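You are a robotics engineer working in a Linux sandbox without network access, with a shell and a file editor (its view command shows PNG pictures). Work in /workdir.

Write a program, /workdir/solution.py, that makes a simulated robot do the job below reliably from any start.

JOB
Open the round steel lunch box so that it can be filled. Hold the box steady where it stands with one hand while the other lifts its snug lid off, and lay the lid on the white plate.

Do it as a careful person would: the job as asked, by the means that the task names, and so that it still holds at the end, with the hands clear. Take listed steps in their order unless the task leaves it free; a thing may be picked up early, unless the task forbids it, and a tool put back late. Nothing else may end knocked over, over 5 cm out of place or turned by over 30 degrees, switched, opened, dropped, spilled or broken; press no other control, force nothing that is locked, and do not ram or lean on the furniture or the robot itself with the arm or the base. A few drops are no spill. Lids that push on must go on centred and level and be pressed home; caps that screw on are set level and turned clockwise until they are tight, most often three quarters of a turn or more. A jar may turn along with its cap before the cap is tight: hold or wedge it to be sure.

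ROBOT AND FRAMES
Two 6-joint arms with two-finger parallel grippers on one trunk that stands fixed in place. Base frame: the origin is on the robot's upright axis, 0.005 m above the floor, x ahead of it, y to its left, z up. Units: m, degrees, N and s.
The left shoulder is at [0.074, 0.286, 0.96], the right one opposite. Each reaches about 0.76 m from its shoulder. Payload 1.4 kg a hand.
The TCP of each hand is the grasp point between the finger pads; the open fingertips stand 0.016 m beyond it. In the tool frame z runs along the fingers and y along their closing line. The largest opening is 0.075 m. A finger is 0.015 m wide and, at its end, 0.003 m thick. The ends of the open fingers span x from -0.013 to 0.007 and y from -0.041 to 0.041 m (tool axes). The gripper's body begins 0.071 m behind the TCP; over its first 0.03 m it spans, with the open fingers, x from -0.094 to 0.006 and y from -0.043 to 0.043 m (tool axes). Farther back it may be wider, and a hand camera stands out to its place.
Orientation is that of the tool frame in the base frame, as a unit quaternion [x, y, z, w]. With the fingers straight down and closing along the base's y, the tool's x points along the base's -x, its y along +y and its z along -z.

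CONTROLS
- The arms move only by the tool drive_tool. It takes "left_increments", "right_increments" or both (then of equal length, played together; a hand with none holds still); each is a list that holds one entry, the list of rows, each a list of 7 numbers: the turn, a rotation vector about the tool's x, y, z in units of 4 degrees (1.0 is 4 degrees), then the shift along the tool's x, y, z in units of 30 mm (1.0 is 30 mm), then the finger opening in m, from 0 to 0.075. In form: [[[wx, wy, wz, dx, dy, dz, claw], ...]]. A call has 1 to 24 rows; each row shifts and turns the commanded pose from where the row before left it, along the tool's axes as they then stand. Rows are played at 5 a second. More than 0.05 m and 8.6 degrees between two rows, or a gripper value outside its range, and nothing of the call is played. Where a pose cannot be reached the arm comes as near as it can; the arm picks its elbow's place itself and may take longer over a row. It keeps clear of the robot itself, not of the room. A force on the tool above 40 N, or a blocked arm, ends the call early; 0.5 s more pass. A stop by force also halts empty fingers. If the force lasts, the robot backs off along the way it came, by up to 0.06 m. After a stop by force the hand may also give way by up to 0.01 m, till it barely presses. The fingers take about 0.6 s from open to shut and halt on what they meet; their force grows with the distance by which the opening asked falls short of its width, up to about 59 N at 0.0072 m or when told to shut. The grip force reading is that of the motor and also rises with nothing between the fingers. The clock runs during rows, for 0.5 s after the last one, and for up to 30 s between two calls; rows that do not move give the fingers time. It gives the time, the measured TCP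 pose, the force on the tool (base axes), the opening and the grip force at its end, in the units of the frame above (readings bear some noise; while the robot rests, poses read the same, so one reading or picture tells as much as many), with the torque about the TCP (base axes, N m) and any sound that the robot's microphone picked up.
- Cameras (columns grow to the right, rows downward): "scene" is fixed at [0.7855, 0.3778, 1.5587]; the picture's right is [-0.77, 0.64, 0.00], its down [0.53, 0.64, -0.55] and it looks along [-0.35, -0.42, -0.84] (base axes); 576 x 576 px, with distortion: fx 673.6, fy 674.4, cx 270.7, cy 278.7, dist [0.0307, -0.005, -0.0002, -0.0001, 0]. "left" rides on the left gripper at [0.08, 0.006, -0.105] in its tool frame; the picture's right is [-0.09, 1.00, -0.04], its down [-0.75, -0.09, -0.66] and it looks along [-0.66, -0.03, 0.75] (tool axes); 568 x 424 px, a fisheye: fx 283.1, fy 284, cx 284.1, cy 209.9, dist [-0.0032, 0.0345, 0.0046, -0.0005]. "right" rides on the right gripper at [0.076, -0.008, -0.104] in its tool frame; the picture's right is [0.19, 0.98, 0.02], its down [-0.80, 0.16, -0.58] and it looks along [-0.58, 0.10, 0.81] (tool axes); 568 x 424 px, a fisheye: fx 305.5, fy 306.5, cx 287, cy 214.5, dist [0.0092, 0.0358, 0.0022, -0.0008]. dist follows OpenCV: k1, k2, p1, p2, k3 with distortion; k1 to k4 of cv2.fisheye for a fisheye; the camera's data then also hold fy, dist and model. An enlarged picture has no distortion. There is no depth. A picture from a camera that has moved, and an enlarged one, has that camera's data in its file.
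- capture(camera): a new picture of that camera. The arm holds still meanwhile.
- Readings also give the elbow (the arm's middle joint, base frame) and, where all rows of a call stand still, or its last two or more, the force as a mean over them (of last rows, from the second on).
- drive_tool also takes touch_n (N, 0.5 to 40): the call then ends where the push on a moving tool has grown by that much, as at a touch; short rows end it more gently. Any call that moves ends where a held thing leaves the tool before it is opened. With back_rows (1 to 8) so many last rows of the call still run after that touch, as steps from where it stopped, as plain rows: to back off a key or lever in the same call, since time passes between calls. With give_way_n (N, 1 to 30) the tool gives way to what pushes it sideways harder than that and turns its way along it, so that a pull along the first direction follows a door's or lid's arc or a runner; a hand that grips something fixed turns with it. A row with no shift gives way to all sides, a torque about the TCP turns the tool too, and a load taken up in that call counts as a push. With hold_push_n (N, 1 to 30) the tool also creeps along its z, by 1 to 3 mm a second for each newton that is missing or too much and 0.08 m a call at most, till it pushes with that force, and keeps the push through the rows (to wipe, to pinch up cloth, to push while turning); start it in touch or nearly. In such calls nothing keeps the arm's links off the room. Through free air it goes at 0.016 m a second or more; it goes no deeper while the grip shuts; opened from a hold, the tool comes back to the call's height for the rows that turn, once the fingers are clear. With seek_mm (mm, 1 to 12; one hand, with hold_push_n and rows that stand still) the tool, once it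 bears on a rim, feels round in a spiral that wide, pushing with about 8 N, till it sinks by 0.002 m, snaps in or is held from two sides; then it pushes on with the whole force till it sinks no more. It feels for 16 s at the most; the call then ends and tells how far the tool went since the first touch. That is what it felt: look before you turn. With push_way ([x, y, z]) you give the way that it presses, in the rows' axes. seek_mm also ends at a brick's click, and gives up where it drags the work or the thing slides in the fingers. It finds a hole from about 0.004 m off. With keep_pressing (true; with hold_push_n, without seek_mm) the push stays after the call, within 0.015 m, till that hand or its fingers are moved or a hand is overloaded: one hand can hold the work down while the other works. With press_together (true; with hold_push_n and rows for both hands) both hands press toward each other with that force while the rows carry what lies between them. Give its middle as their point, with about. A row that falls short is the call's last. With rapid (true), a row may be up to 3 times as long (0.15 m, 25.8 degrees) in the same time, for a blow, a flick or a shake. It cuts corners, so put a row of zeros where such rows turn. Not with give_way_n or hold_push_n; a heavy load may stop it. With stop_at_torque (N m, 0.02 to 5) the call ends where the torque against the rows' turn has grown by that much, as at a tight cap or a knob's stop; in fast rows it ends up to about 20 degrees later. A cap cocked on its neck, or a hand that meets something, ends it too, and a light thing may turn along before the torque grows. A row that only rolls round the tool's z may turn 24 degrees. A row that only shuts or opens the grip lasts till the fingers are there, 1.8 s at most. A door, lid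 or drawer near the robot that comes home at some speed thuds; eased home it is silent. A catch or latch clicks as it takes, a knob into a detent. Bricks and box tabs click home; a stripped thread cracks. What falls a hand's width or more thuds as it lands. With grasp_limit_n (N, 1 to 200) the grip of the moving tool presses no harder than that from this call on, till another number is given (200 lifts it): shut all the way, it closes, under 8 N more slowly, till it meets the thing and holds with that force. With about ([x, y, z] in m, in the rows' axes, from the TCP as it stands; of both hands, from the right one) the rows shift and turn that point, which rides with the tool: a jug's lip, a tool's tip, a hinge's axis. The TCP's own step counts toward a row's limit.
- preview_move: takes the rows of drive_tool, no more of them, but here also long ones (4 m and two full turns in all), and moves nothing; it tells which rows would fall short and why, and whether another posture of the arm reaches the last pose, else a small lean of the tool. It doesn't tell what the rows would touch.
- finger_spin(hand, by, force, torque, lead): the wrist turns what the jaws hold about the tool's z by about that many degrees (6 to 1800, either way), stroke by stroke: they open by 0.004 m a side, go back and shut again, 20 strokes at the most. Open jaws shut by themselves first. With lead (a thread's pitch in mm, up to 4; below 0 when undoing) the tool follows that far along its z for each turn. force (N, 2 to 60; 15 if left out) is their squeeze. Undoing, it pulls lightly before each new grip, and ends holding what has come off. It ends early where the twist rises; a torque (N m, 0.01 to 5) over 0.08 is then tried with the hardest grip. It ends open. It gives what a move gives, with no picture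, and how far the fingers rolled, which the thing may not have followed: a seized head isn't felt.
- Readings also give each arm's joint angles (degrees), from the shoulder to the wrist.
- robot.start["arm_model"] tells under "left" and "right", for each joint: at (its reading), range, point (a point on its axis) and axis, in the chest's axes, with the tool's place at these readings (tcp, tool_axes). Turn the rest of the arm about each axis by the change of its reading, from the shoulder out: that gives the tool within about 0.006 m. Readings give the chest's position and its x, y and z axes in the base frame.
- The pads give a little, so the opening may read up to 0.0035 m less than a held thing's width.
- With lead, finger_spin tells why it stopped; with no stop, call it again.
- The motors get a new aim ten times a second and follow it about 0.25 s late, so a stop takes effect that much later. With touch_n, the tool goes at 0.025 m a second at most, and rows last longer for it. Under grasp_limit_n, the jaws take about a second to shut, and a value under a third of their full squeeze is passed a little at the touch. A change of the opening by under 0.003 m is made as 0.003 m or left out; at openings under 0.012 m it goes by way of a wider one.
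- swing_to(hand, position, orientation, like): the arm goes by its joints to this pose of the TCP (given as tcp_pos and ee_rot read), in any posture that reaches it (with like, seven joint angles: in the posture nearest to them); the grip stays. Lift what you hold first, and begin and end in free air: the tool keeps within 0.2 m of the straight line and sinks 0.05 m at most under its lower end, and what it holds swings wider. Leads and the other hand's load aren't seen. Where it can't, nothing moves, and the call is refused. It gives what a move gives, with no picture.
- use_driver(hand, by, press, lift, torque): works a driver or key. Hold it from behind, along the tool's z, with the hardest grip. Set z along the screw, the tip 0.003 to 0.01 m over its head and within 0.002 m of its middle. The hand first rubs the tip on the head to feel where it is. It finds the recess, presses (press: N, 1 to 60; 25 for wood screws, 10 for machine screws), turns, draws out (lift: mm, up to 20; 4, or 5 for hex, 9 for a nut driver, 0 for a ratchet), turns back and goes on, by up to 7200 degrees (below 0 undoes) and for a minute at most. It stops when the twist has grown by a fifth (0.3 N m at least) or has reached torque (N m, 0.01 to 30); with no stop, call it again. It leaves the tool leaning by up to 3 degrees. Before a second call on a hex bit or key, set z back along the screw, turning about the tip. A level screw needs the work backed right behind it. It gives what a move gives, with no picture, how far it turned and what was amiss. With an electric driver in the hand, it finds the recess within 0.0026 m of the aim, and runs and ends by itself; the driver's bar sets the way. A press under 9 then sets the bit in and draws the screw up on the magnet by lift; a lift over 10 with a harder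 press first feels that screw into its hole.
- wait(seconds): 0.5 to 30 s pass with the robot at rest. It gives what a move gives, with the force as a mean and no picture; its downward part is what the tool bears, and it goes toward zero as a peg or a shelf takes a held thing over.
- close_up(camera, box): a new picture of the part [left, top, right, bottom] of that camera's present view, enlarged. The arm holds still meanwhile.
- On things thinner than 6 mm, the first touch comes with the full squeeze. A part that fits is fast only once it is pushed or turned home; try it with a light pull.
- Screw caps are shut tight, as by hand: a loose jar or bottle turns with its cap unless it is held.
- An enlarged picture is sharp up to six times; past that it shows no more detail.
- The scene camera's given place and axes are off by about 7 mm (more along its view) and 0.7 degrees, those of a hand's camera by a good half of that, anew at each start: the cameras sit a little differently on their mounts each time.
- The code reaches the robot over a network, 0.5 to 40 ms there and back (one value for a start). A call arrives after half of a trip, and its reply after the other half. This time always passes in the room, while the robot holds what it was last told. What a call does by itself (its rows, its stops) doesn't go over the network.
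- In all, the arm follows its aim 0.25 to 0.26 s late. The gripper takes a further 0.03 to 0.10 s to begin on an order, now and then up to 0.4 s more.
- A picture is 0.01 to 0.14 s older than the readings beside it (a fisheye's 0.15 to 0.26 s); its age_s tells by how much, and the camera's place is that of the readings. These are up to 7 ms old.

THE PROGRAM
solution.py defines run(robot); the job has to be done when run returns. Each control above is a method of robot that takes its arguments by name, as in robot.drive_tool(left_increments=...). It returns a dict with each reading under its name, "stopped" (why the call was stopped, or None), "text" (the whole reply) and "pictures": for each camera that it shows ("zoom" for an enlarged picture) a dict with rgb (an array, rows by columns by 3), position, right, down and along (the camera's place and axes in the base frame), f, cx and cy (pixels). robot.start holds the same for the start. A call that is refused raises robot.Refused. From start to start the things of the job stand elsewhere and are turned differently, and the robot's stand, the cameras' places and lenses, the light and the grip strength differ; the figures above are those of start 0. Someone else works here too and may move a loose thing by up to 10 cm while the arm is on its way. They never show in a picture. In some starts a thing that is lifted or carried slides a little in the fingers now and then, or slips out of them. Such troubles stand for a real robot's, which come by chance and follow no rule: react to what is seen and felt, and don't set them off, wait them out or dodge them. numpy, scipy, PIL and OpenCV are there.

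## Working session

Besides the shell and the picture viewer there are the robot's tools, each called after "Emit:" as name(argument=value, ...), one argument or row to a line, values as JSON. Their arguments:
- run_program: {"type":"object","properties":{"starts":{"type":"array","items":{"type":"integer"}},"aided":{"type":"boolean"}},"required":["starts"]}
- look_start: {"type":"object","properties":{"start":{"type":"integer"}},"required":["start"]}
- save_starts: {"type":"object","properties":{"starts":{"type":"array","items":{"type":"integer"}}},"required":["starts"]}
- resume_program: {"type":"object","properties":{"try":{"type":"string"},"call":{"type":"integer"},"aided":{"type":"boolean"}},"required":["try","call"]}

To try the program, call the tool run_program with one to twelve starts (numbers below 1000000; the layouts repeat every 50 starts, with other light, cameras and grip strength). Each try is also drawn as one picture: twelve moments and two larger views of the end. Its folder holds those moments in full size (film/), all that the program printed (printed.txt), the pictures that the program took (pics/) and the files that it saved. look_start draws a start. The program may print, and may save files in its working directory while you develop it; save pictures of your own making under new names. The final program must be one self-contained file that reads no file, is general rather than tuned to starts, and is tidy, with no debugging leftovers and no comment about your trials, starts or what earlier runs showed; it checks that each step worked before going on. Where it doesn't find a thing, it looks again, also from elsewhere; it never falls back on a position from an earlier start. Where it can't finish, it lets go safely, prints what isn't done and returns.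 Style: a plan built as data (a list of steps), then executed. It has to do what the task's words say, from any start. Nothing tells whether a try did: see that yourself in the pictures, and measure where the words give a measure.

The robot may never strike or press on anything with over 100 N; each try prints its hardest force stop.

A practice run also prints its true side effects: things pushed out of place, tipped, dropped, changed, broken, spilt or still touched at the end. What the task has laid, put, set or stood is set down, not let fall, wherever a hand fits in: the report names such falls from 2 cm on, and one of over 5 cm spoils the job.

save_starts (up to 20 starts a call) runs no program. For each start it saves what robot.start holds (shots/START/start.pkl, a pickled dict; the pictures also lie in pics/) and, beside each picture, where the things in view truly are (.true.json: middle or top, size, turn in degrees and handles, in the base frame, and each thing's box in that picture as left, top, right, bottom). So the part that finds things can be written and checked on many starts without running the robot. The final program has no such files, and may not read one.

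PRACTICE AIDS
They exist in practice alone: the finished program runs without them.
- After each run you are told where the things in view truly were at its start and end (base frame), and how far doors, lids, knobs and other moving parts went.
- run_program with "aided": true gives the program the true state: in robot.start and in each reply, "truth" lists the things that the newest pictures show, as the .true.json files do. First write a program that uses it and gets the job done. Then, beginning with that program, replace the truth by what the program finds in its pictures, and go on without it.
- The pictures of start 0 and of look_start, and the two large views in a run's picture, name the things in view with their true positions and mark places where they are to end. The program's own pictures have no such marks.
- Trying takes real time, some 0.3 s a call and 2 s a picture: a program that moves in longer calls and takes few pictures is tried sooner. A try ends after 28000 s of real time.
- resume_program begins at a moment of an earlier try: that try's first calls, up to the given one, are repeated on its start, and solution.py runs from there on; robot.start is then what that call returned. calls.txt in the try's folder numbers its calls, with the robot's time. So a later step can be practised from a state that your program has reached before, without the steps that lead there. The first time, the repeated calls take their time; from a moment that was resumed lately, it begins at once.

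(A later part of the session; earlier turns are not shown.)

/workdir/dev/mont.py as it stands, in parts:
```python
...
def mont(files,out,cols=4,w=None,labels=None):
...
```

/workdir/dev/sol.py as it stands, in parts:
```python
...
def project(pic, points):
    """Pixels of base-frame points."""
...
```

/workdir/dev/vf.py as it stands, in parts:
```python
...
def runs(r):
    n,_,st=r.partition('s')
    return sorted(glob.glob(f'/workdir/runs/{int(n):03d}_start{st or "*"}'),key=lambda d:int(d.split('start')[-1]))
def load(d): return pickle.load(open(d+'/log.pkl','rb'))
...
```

```bash
cd /workdir && cat dev/mk.sh dev/wrap.py dev/vf.py dev/mont.py; cat dev/e8.py; cat dev/lib.py
```

```text
#!/bin/bash
cd /workdir; cat src/[a-e]_*.py > dev/sol.py
if [ "$1" = dev ]; then cat dev/sol.py dev/wrap.py > solution.py; fi
if [ "$1" = final ]; then cp dev/sol.py solution.py; fi


# ===== development wrapper =====
import pickle as _pk, inspect as _ins, traceback as _tb
np.set_printoptions(precision=3,suppress=True,linewidth=160)
_f=lambda v,k=1000:','.join(f'{x*k:.0f}' for x in v)
class _Spy:
    def __init__(s,r):
        s._r=r;s.start=r.start;s.Refused=r.Refused;s.log=[];s.truth={};s.last=r.start;s.out=open('trace.txt','w');s.n=0;s._note(r.start)
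    def _note(s,r):
        for t in r.get('truth') or []: s.truth[t['name']]=t
    def things(s):
        return ' '.join(f"{n.split()[-1]} {_f(t['centre'])} y{t['yaw']:.0f} t{t['tilt']}" for n,t in s.truth.items() if 'lunch' in n)
    def __getattr__(s,name):
        def call(**kw):
            r=getattr(s._r,name)(**kw);s._note(r);s.n+=1
            tag='/'.join([f.function for f in _ins.stack(0)[1:8] if f.function not in('play','glide','reach','picture','enlarged','run','_run','<module>','call','carry_out')][:2][::-1])
            if name in('capture','close_up'):
                pic=list(r['pictures'].values())[0];pic['_i']=len(s.log)
                s.log.append(dict(tag=tag,cam=kw['camera'],pic=pic,truth=dict(s.truth),fits=[],read={k:v for k,v in s.last.items() if k not in('pictures','text','truth','arm_model')}))
                print(s.n,tag,'PIC',len(s.log)-1,kw['camera'],s.things(),file=s.out,flush=True)
            elif 'clock' in r:
                s.last=r
                print(s.n,tag,f"t{r['clock']:.0f}",' | '.join(f"{h[0].upper()} {_f(r[h+'_tcp_pos'])} F {_f(r[h+'_contact_force'],1)} w{r[h+'_grip_width']*1000:.1f} g{r[h+'_grip_force']:.0f}" for h in('left','right')),r['stopped'] or '',file=s.out,flush=True)
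                if r['stopped']: print('  [stop]',s.n,tag,r['stopped'][:90])
            return r
        return call
_fit=fit_outline
def fit_outline(pic,outline,centre,*a,**k):
    r=_fit(pic,outline,centre,*a,**k)
    if '_i' in pic:
        _spy.log[pic['_i']]['fits'].append((outline.__name__,centre,a,k,r))
        print('     fit',outline.__name__,_f(r[0]),'moved',_f(r[0]-centre),'tilt',np.degrees(r[1][:2]).round(1),'score %.2f'%r[2],file=_spy.out,flush=True)
    return r
def dbg(*a): print('     ',*a,file=_spy.out,flush=True)
_run=run
def run(robot):
    global _spy
    _spy=_Spy(robot)
    try: _run(_spy)
    except Exception: print(_tb.format_exc()[-900:])
    _pk.dump(_spy.log,open('log.pkl','wb'))
import sys,pickle,glob,os
sys.path.insert(0,os.path.dirname(__file__))
from mont import mont
import sol
from sol import *
def draw(e,fits=None):
    pic=e['pic'];im=pic['rgb'].copy()
    for name,c0,a,k,(c,t,s) in (e['fits'] if fits is None else fits)[-1:]:
        A=turn(t)
        for P,_,_ in getattr(sol,name)((pic['position']-c)@A,np.zeros(3),16):
            for u in project(pic,P@A.T+c):
                if np.abs(u).max()<3000: cv2.circle(im,(int(round(u[0])),int(round(u[1]))),2,(0,255,0),-1)
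        cv2.putText(im,'%.2f'%s,(5,50),0,0.8,(0,255,255),2)
    return im
def runs(r):
    n,_,st=r.partition('s')
    return sorted(glob.glob(f'/workdir/runs/{int(n):03d}_start{st or "*"}'),key=lambda d:int(d.split('start')[-1]))
def load(d): return pickle.load(open(d+'/log.pkl','rb'))
if __name__=='__main__':
    # vf.py cols width 14s7:1,2 14:tag
    ims=[];lab=[]
    for a in sys.argv[3:]:
        rs,idx=a.split(':')
        for d in runs(rs):
            L=load(d)
            I=[]
            for k in (idx.split(',') if idx else map(str,range(len(L)))):
                if k.lstrip('-').isdigit(): I.append(int(k))
                else:
                    t,_,n=k.partition('#'); m=[i for i,e in enumerate(L) if t in e['tag']]
                    I+= m if not n else m[int(n):][:1]
            for i in I:
                if i<len(L): ims.append(draw(L[i]));lab.append(f"{d.split('/')[-1]}:{i} {L[i]['tag']}")
    mont(ims,'/workdir/dev/m1.png',int(sys.argv[1]),int(sys.argv[2]),labels=lab)
import sys
from PIL import Image, ImageDraw
def mont(files,out,cols=4,w=None,labels=None):
    ims=[Image.open(f).convert('RGB') if isinstance(f,str) else Image.fromarray(f) for f in files]
    if w: ims=[i.resize((w,int(i.height*w/i.width)),Image.LANCZOS) for i in ims]
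    W=max(i.width for i in ims);H=max(i.height for i in ims)
    rows=(len(ims)+cols-1)//cols
    M=Image.new('RGB',(W*cols,H*rows))
    for k,i in enumerate(ims):
        M.paste(i,(k%cols*W,k//cols*H))
        if labels: ImageDraw.Draw(M).text((k%cols*W+3,k//cols*H+3),str(labels[k]),fill=(255,255,0))
    M.save(out)
if __name__=='__main__':
    mont(sys.argv[4:],sys.argv[1],int(sys.argv[2]),int(sys.argv[3]) or None,labels=[f[-40:] for f in sys.argv[4:]])
def run(robot):
    b=Bot(robot); S=robot.start['pictures']['scene']
    box=np.array(b.truth['steel lunch box']['centre']); rim=box+[0,0,0.05]
    plate=np.array(b.truth['snack plate']['centre'])
    yr=75; RR=tool_axes(yr,20)
    def atr(d,dz=0): return rim-heading(yr)*d+[0,0,-0.016+dz]-RR[:,2]*0.016
    RL=tool_axes(-70,-4,-90); yl=-95
    def atl(d,dz=0,w=0.0): return rim-heading(yl)*d+[0,0,dz]-RL@[0,w/2,0.016]
    b.play({'right':b.rows('right',atr(0.1,0.12),RR),'left':b.rows('left',atl(0.11,0.1),RL,0.0)})
    b.play({'right':b.rows('right',atr(0.07),RR,step=0.015),'left':b.rows('left',atl(0.085,-0.012),RL,step=0.015)})
    b.move('right',atr(0.038),step=0.004,tag=None)
    L=b.snap('left')
    def look(tag=''):
        c=project(L,P0); b.snap('left',[c[0]-100,c[1]-130,c[0]+100,c[1]+70],tag); b.line(tag)
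    P0=b.pose('left')[0]+b.pose('left')[1][:,2]*0.016
    def both(dl,dr,tag,cl=None,cr=None,n=5):
        b.play({'left':b.rows('left',b.cmd['left'][0]+dl,claw=cl,n=n),'right':b.rows('right',b.cmd['right'][0]+dr,claw=cr,n=n)})
        if tag: look(tag)
    b.move('left',atl(0.055,-0.012),step=0.003,tag=None)
    nom=dict(b.cmd); u=heading(yl); at=rim-[0,0,0.014]
    def press(P,up=0,cl=None,n=8,tag=''):
        l=b.loaded('left',nom['left'][0]+UP*up,RL,u*P,at); r=b.loaded('right',*nom['right'],-u*P,at)
        b.play({'left':b.rows('left',*l,claw=cl,n=n),'right':b.rows('right',*r,n=n)})
        if tag: look(tag)
    press(18,tag='P18')
    press(18,0.016,0.018,tag='open')
    press(18,0.0,0.004)
    press(0,tag='relax')
    b.move('left',atl(0.08,-0.012),step=0.005,tag=None)
    RL=tool_axes(-70,20,-90)
    b.move('left',atl(0.08,-0.012,0.035),RL,0.035,step=0.005,tag=None)
    b.move('left',atl(0.047,-0.012,0.035),RL,step=0.004,tag=None); look('in')
    both(0,0,'shut',cl=0,n=10)
    both(UP*0.012,0,'up')
    both(-heading(-80)*0.028,0,'out',n=10)
    both(-UP*0.012,0,'',cl=0.03,n=10)
    p,R=b.cmd['left']; R2=tool_axes(-70,0,-90)
    b.move('left',p+R[:,2]*0.016-R2[:,2]*0.016,R2,tag=None); look('level')
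    both(heading(-80)*0.018,0,'deep',n=8)
    both(0,0,'shut',cl=0,n=10)
    both(UP*0.06,0,'up',n=10)
    zoom_on(b,'scene',S,rim,0.16)
    b.save()
import numpy as np, cv2, pickle
from scipy.spatial.transform import Rotation as Rot
from scipy.optimize import least_squares
np.set_printoptions(precision=4, suppress=True, linewidth=160)
UP=np.array([0,0,1.0])
def unit(v): v=np.asarray(v,float); return v/np.linalg.norm(v)
def heading(a): a=np.radians(a); return np.array([np.cos(a),np.sin(a),0])
def tool_axes(yaw,pitch,roll=0):
    """z along heading yaw, pitched down; roll 0: camera underneath, closing line level"""
    z=heading(yaw)*np.cos(np.radians(pitch))-UP*np.sin(np.radians(pitch))
    y=heading(yaw+90)
    return np.column_stack([np.cross(y,z),y,z])@Rot.from_euler('z',roll,degrees=True).as_matrix()
class Kin:
    def __init__(s,start,hand):
        m=start['arm_model'][hand]; k=[0,1,3,4,5,6]; s.k=k
        C=np.array(start['chest axes']).T; c=np.array(start['chest position'])
        s.at=np.array(m['at'])[k]; s.rng=np.array(m['range'])[k]
        s.pt=np.array(m['point'])[k]@C.T+c; s.ax=np.array([unit(a) for a in np.array(m['axis'])[k]@C.T])
        s.tcp=C@np.array(m['tcp'])+c; s.R=Rot.from_matrix(C@np.array(m['tool_axes']).T).as_matrix()
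    def fk(s,q,full=False):
        R=np.eye(3);t=np.zeros(3);P=[];A=[]
        Rs=Rot.from_rotvec(s.ax*np.radians(np.asarray(q)-s.at)[:,None]).as_matrix()
        for Ri,p,a in zip(Rs,s.pt,s.ax):
            P.append(R@p+t);A.append(R@a)
            t=R@(p-Ri@p)+t;R=R@Ri
        if full: return R@s.tcp+t,R@s.R,np.array(P),np.array(A)
        return R@s.tcp+t,R@s.R
    def ik(s,p,R,q0=None,margin=2):
        q=np.array(s.at if q0 is None else q0,float)
        for i in range(60):
            pp,RR,P,A=s.fk(q,True)
            e=np.r_[p-pp,0.2*Rot.from_matrix(R@RR.T).as_rotvec()]
            if np.linalg.norm(e)<1e-4: break
            J=np.vstack([np.cross(A,pp-P).T,0.2*A.T])
            d=np.degrees(np.linalg.solve(J.T@J+2e-4*np.eye(6),J.T@e))
            d*=min(1,20/np.abs(d).max())
            q=np.clip(q+d,s.rng[:,0]+margin,s.rng[:,1]-margin)
        return q,np.linalg.norm(e)
class Bot:
    def __init__(s,robot):
        s.robot=robot; s.last=robot.start; s.truth={}
        s.note(robot.start)
        s.cmd={h:s.pose(h) for h in('left','right')}
        s.claw={h:min(0.075,robot.start[h+'_grip_width']) for h in('left','right')}
        s.log=[];s.calls=[];s.kin={h:Kin(robot.start,h) for h in('left','right')}
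    def note(s,r):
        if 'left_tcp_pos' in r or 'right_tcp_pos' in r: s.last={**s.last,**r}
        for t in r.get('truth') or []: s.truth[t['name']]=t
        return r
    def pose(s,h): return np.array(s.last[h+'_tcp_pos']),Rot.from_quat(s.last[h+'_ee_rot']).as_matrix()
    def rows(s,h,p=None,R=None,claw=None,step=0.03,turn=6,n=None,hold=0):
        p0,R0=s.cmd[h]; p=p0 if p is None else np.asarray(p,float); R=R0 if R is None else R
        c0=s.claw[h]; claw=c0 if claw is None else claw
        w=Rot.from_matrix(R0.T@R).as_rotvec()
        if n is None: n=int(max(1,np.ceil(np.linalg.norm(p-p0)/step),np.ceil(np.degrees(np.linalg.norm(w))/turn)))
        out=[]
        for i in range(n):
            Ri=R0@Rot.from_rotvec(w*i/n).as_matrix()
            out.append([*(np.degrees(w)/n/4),*(Ri.T@(p-p0)/n/0.03),c0+(claw-c0)*(i+1)/n])
        out+=[[0]*6+[claw]]*hold
        s.cmd[h]=(p,R); s.claw[h]=claw
        return [[float(x) for x in r[:6]]+[float(np.clip(r[6],0,0.075))] for r in out]
    def play(s,rows,**kw):
        n=max(len(r) for r in rows.values())
        rows={h:r+[[0]*6+[r[-1][6]]]*(n-len(r)) for h,r in rows.items()}
        for i in range(0,n,24):
            r=s.note(s.robot.drive_tool(**{h+'_increments':[v[i:i+24]] for h,v in rows.items()},**kw))
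            if r['stopped']:
                print('STOPPED',r['stopped'])
                if 'now the measured' in r['stopped']:
                    for h in rows: s.cmd[h]=s.pose(h)
                break
        s.calls.append(dict(cmd=dict(s.cmd),read={k:v for k,v in r.items() if k not in('pictures','text','truth')}))
        return r
    def move(s,h,p=None,R=None,claw=None,step=0.03,turn=6,n=None,hold=0,tag='',**kw):
        r=s.play({h:s.rows(h,p,R,claw,step,turn,n,hold)},**kw)
        if tag is not None: s.show(h,tag)
        return r
    def show(s,h,tag=''):
        p,R=s.pose(h);pc,Rc=s.cmd[h];L=s.last
        print(f"{tag} {h[0]} t={L['clock']:.1f} p={p} err={np.round((p-pc)*1000,1)} rot={np.round(np.degrees(Rot.from_matrix(R@Rc.T).as_rotvec()),1)} F={L[h+'_contact_force']} w={L[h+'_grip_width']} g={L[h+'_grip_force']}")
    def snap(s,cam,box=None,tag=''):
        r=s.note(s.robot.capture(camera=cam) if box is None else s.robot.close_up(camera=cam,box=[int(b) for b in box]))
        pic=list(r['pictures'].values())[0]
        s.log.append(dict(tag=tag,cam=cam,pic=pic,truth=dict(s.truth),read={k:v for k,v in s.last.items() if k not in('pictures','text','truth')}))
        return pic
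    def things(s,tag=''):
        print('   ',tag,' | '.join(f"{n.split()[-1]} {t['centre']} yaw {t['yaw']} tilt {t['tilt']}" for n,t in s.truth.items() if 'lunch' in n))
    def loaded(s,h,p,R,f,at):
        K=s.kin[h]; q,_=K.ik(p,R,s.q(h),0); p0,R0,P,A=K.fk(q,True)
        tau=np.cross(A,at-P)@f
        p1,R1=K.fk(q+np.degrees(tau/np.array([80,80,80,14,14,14])))
        return p+p1-p0,R1@R0.T@R
    def line(s,tag=''):
        L=s.last; o=f"{tag:7s}"
        for h in('left','right'):
            p,R=s.pose(h);pc,Rc=s.cmd[h]
            f=lambda v:','.join(f'{x:.0f}' for x in v)
            o+=f" {h[0].upper()} p {f(p*1000)} e {f((p-pc)*1000)} F {f(L[h+'_contact_force'])} w {L[h+'_grip_width']*1000:.1f} g {L[h+'_grip_force']:.0f} |"
        for n,t in s.truth.items():
            if 'lunch' in n: o+=f" {n.split()[-1]} {f(np.array(t['centre'])*1000)} y{t['yaw']:.0f} t{t['tilt']}"
        print(o)
    def q(s,h): return np.array(s.last[h+'_joint angles'])[[0,1,3,4,5,6]]
    def save(s): pickle.dump(s.log,open('log.pkl','wb'));pickle.dump(s.calls,open('calls.pkl','wb'))
def project(pic,P):
    P=np.asarray(P,float); d=P-pic['position']
    x,y,z=d@pic['right'],d@pic['down'],d@pic['along']
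    k=pic.get('dist'); m=pic.get('model')
    if m=='fisheye':
        r=np.hypot(x,y)+1e-12; t=np.arctan2(r,z); t2=t*t
        g=t*(1+t2*(k[0]+t2*(k[1]+t2*(k[2]+t2*k[3]))))/r; u,v=x*g,y*g
    else:
        u,v=x/z,y/z
        if k is not None:
            r2=u*u+v*v; g=1+r2*(k[0]+r2*(k[1]+r2*k[4]))
            u,v=u*g+2*k[2]*u*v+k[3]*(r2+2*u*u),v*g+k[2]*(r2+2*v*v)+2*k[3]*u*v
    return np.stack([pic['f']*u+pic['cx'],pic.get('fy',pic['f'])*v+pic['cy']],-1)
def zoom_on(b,cam,pic,P,rad,tag=''):
    c=project(pic,P); r=rad*pic['f']/np.linalg.norm(P-pic['position']); H,W=pic['rgb'].shape[:2]
    r=min(r,H/2-1); c=np.clip(c,r,[W-r,H-r])
    return b.snap(cam,[c[0]-r,c[1]-r,c[0]+r,c[1]+r],tag)
```

```bash
cd /workdir && sed -i "s/'carry_out')/'carry_out','_run_code','_run_module_as_main','<lambda>','<listcomp>')/" dev/wrap.py && bash dev/mk.sh && python3 dev/vf.py 4 480 14:5,3 14:9,7
```

```text
(no output)
```

View /workdir/dev/m1.png

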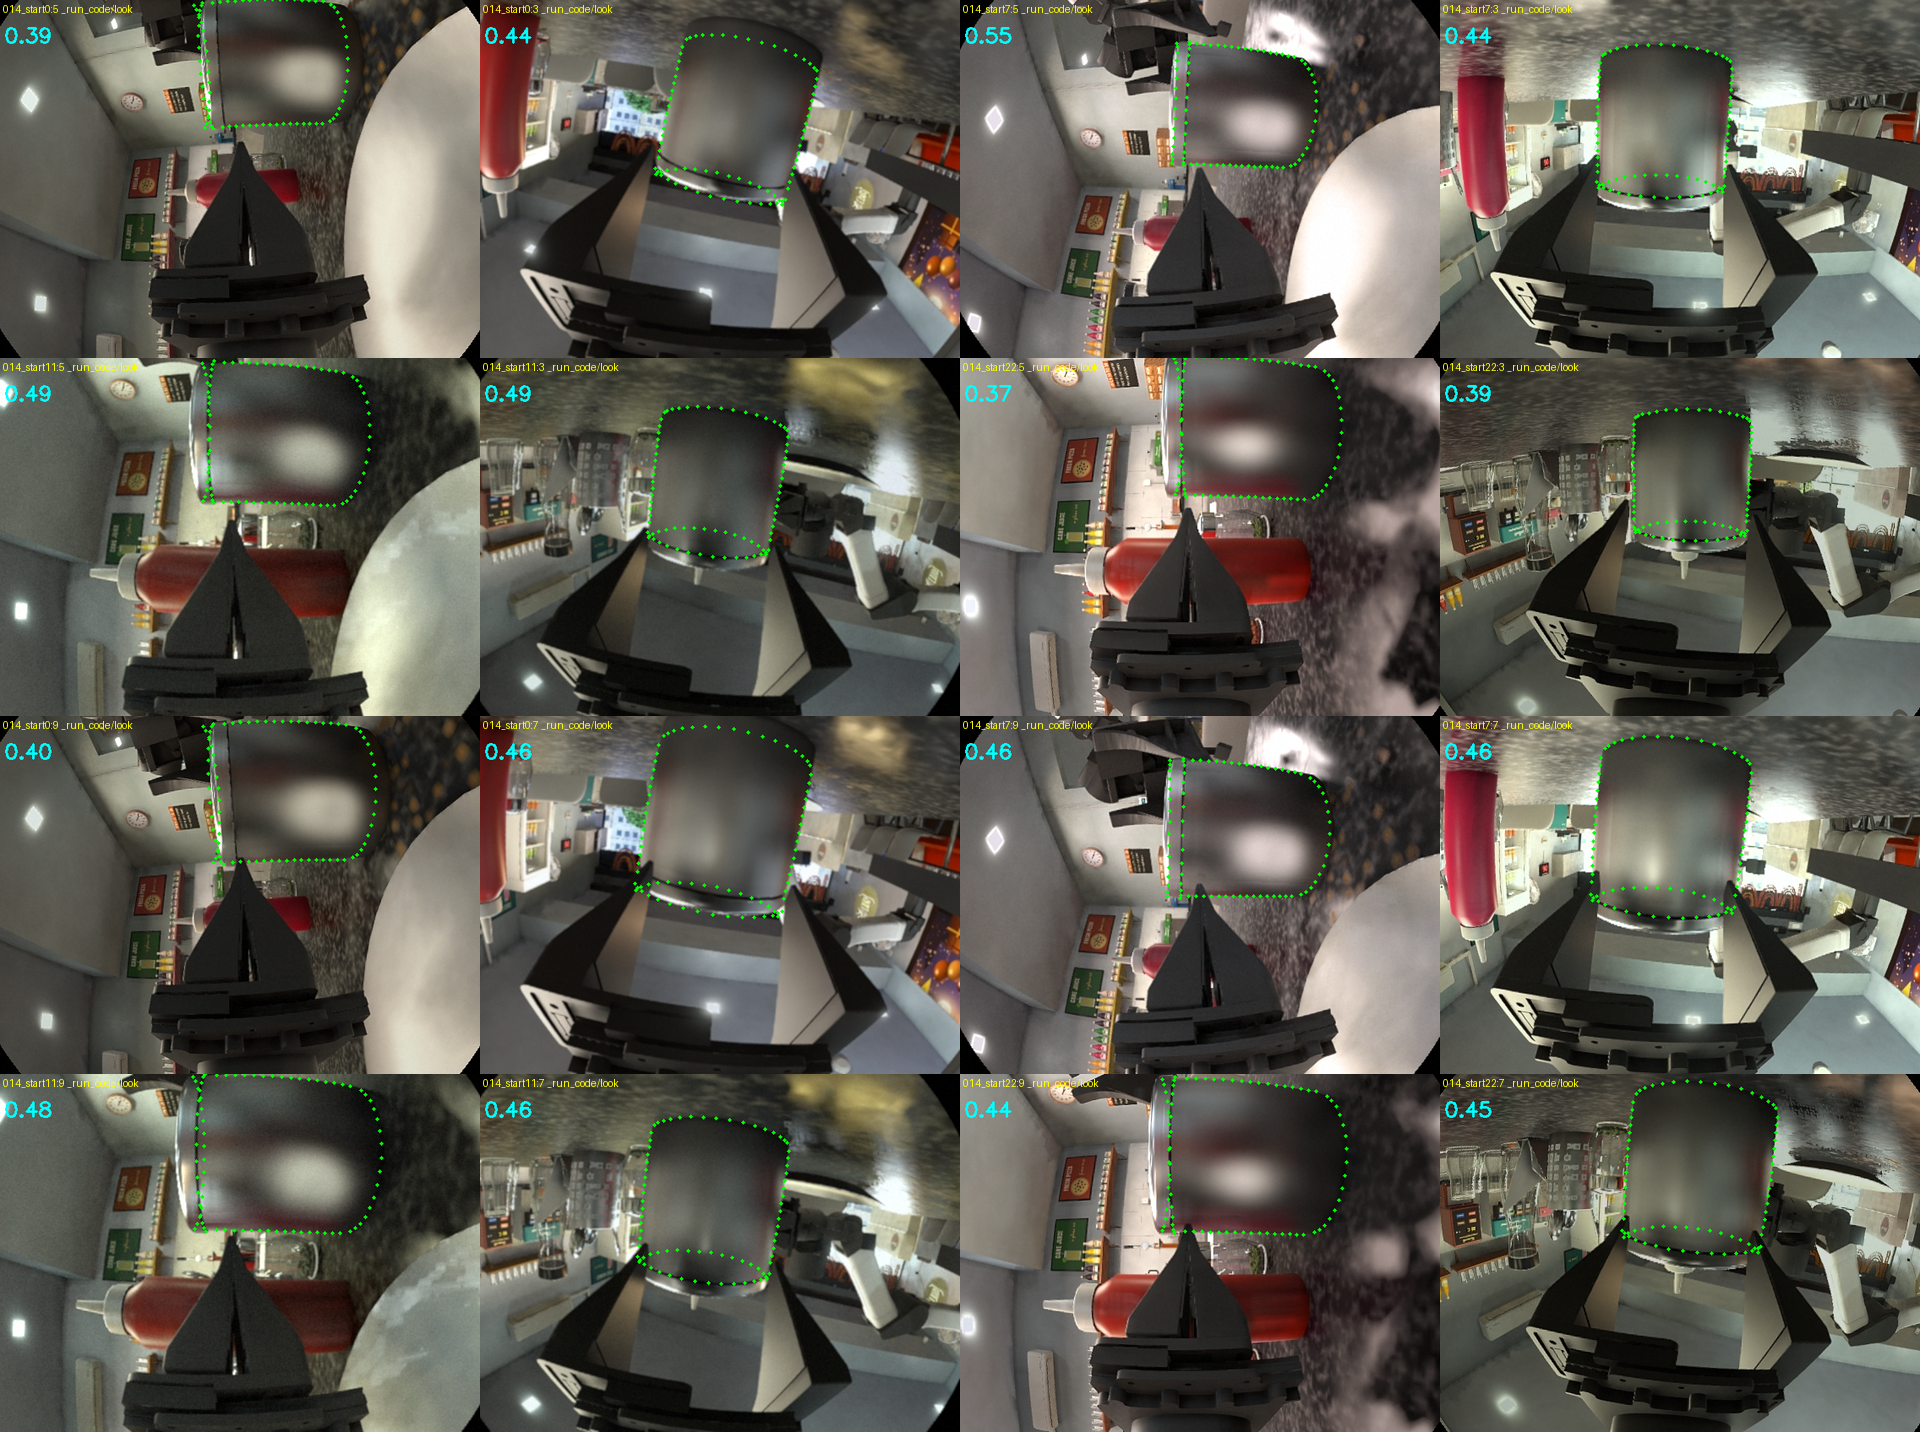

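```bash
cd /workdir && python3 - <<'E'
import sys; sys.path.insert(0,'dev')
from vf import *
ims=[];lab=[]
for d in runs('14'):
    L=load(d)
    for i in (6,10,4):
        ims.append(L[i]['pic']['rgb']);lab.append(d[-8:]+str(i)); 
print(ims[0].shape)
mont(ims,'dev/m1.png',4,480,lab)
E
```

```text
(568, 568, 3)
```

View /workdir/dev/m1.png

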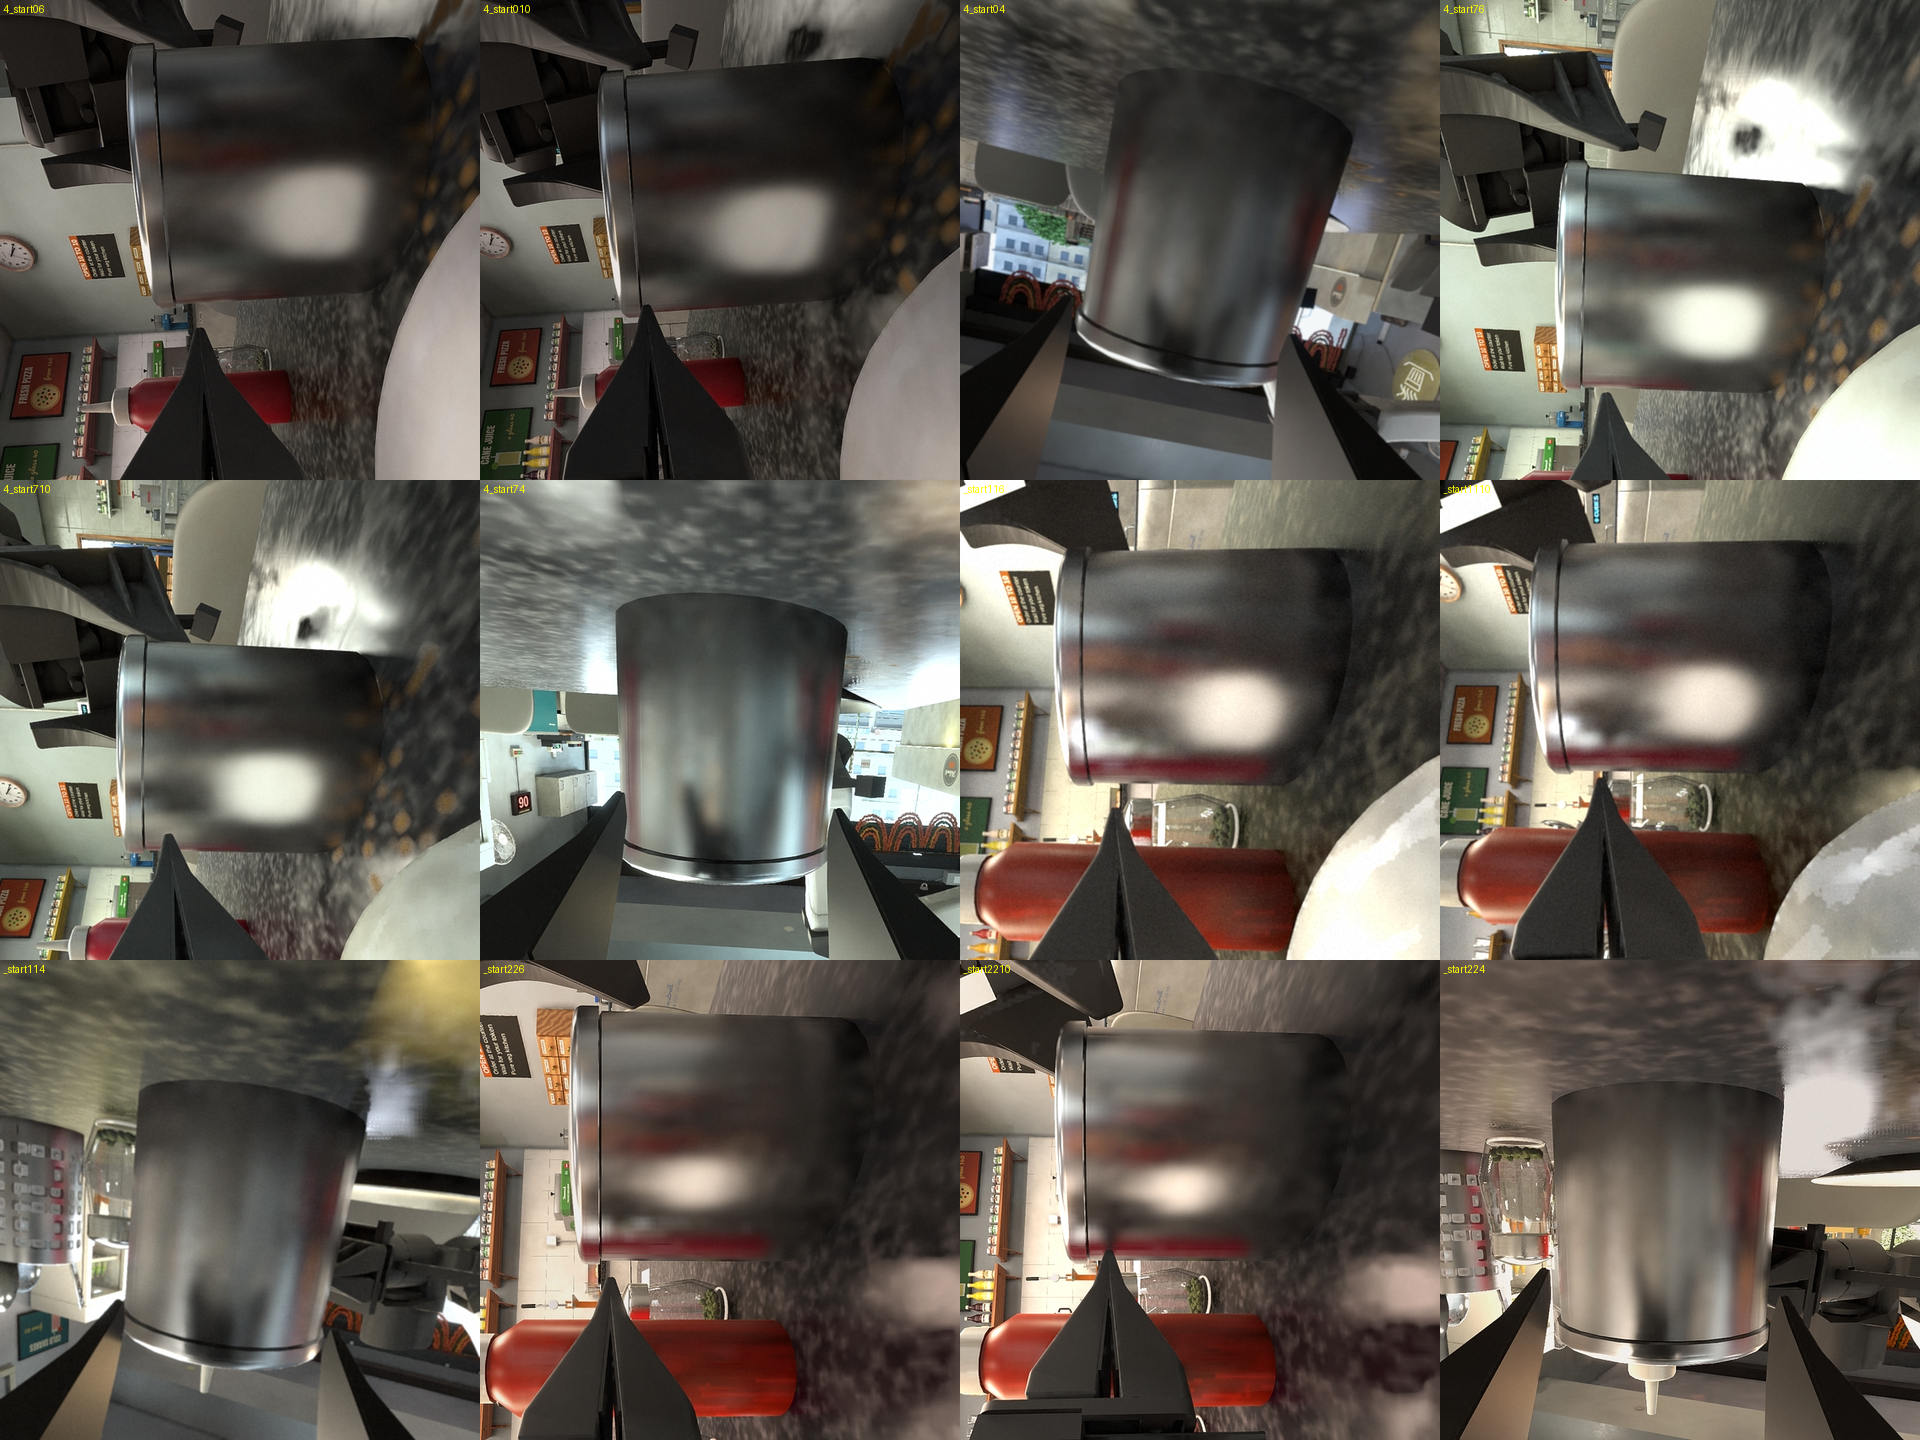

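```bash
cd /workdir && python3 - <<'E'
import sys; sys.path.insert(0,'dev')
from vf import *
ims=[];lab=[]
for d in runs('14'):
    L=load(d)
    e=L[11]; p=np.array(e['read']['left_tcp_pos']);R=Rotation.from_quat(e['read']['left_ee_rot']).as_matrix()
    print(((e['pic']['position']-p)@R).round(3))
    for i in (11,12):
        pic=L[i]['pic']
        # rectify on plane x=0.007 of tool
        y,z=np.meshgrid(np.linspace(-0.04,0.04,480),np.linspace(0.03,-0.05,480))
        P=np.stack([np.full(y.shape,0.007),y,z],-1)@R.T+p
        u=project(pic,P).astype(np.float32)
        im=cv2.remap(pic['rgb'],u[...,0],u[...,1],cv2.INTER_LINEAR)
        im=(255*(im/255.)**0.6).astype(np.uint8)
        for k in range(0,480,60):
            for j in range(0,480,30): cv2.circle(im,(j,k),1,(0,255,0) if j!=240 else (255,255,0),-1)
        ims.append(im);lab.append(d[-8:]+str(i))
mont(ims,'dev/m1.png',4,480,lab)
E
```

```text
[ 0.08   0.005 -0.104]
[ 0.084  0.003 -0.106]
[ 0.08   0.002 -0.102]
[ 0.083  0.003 -0.108]
```

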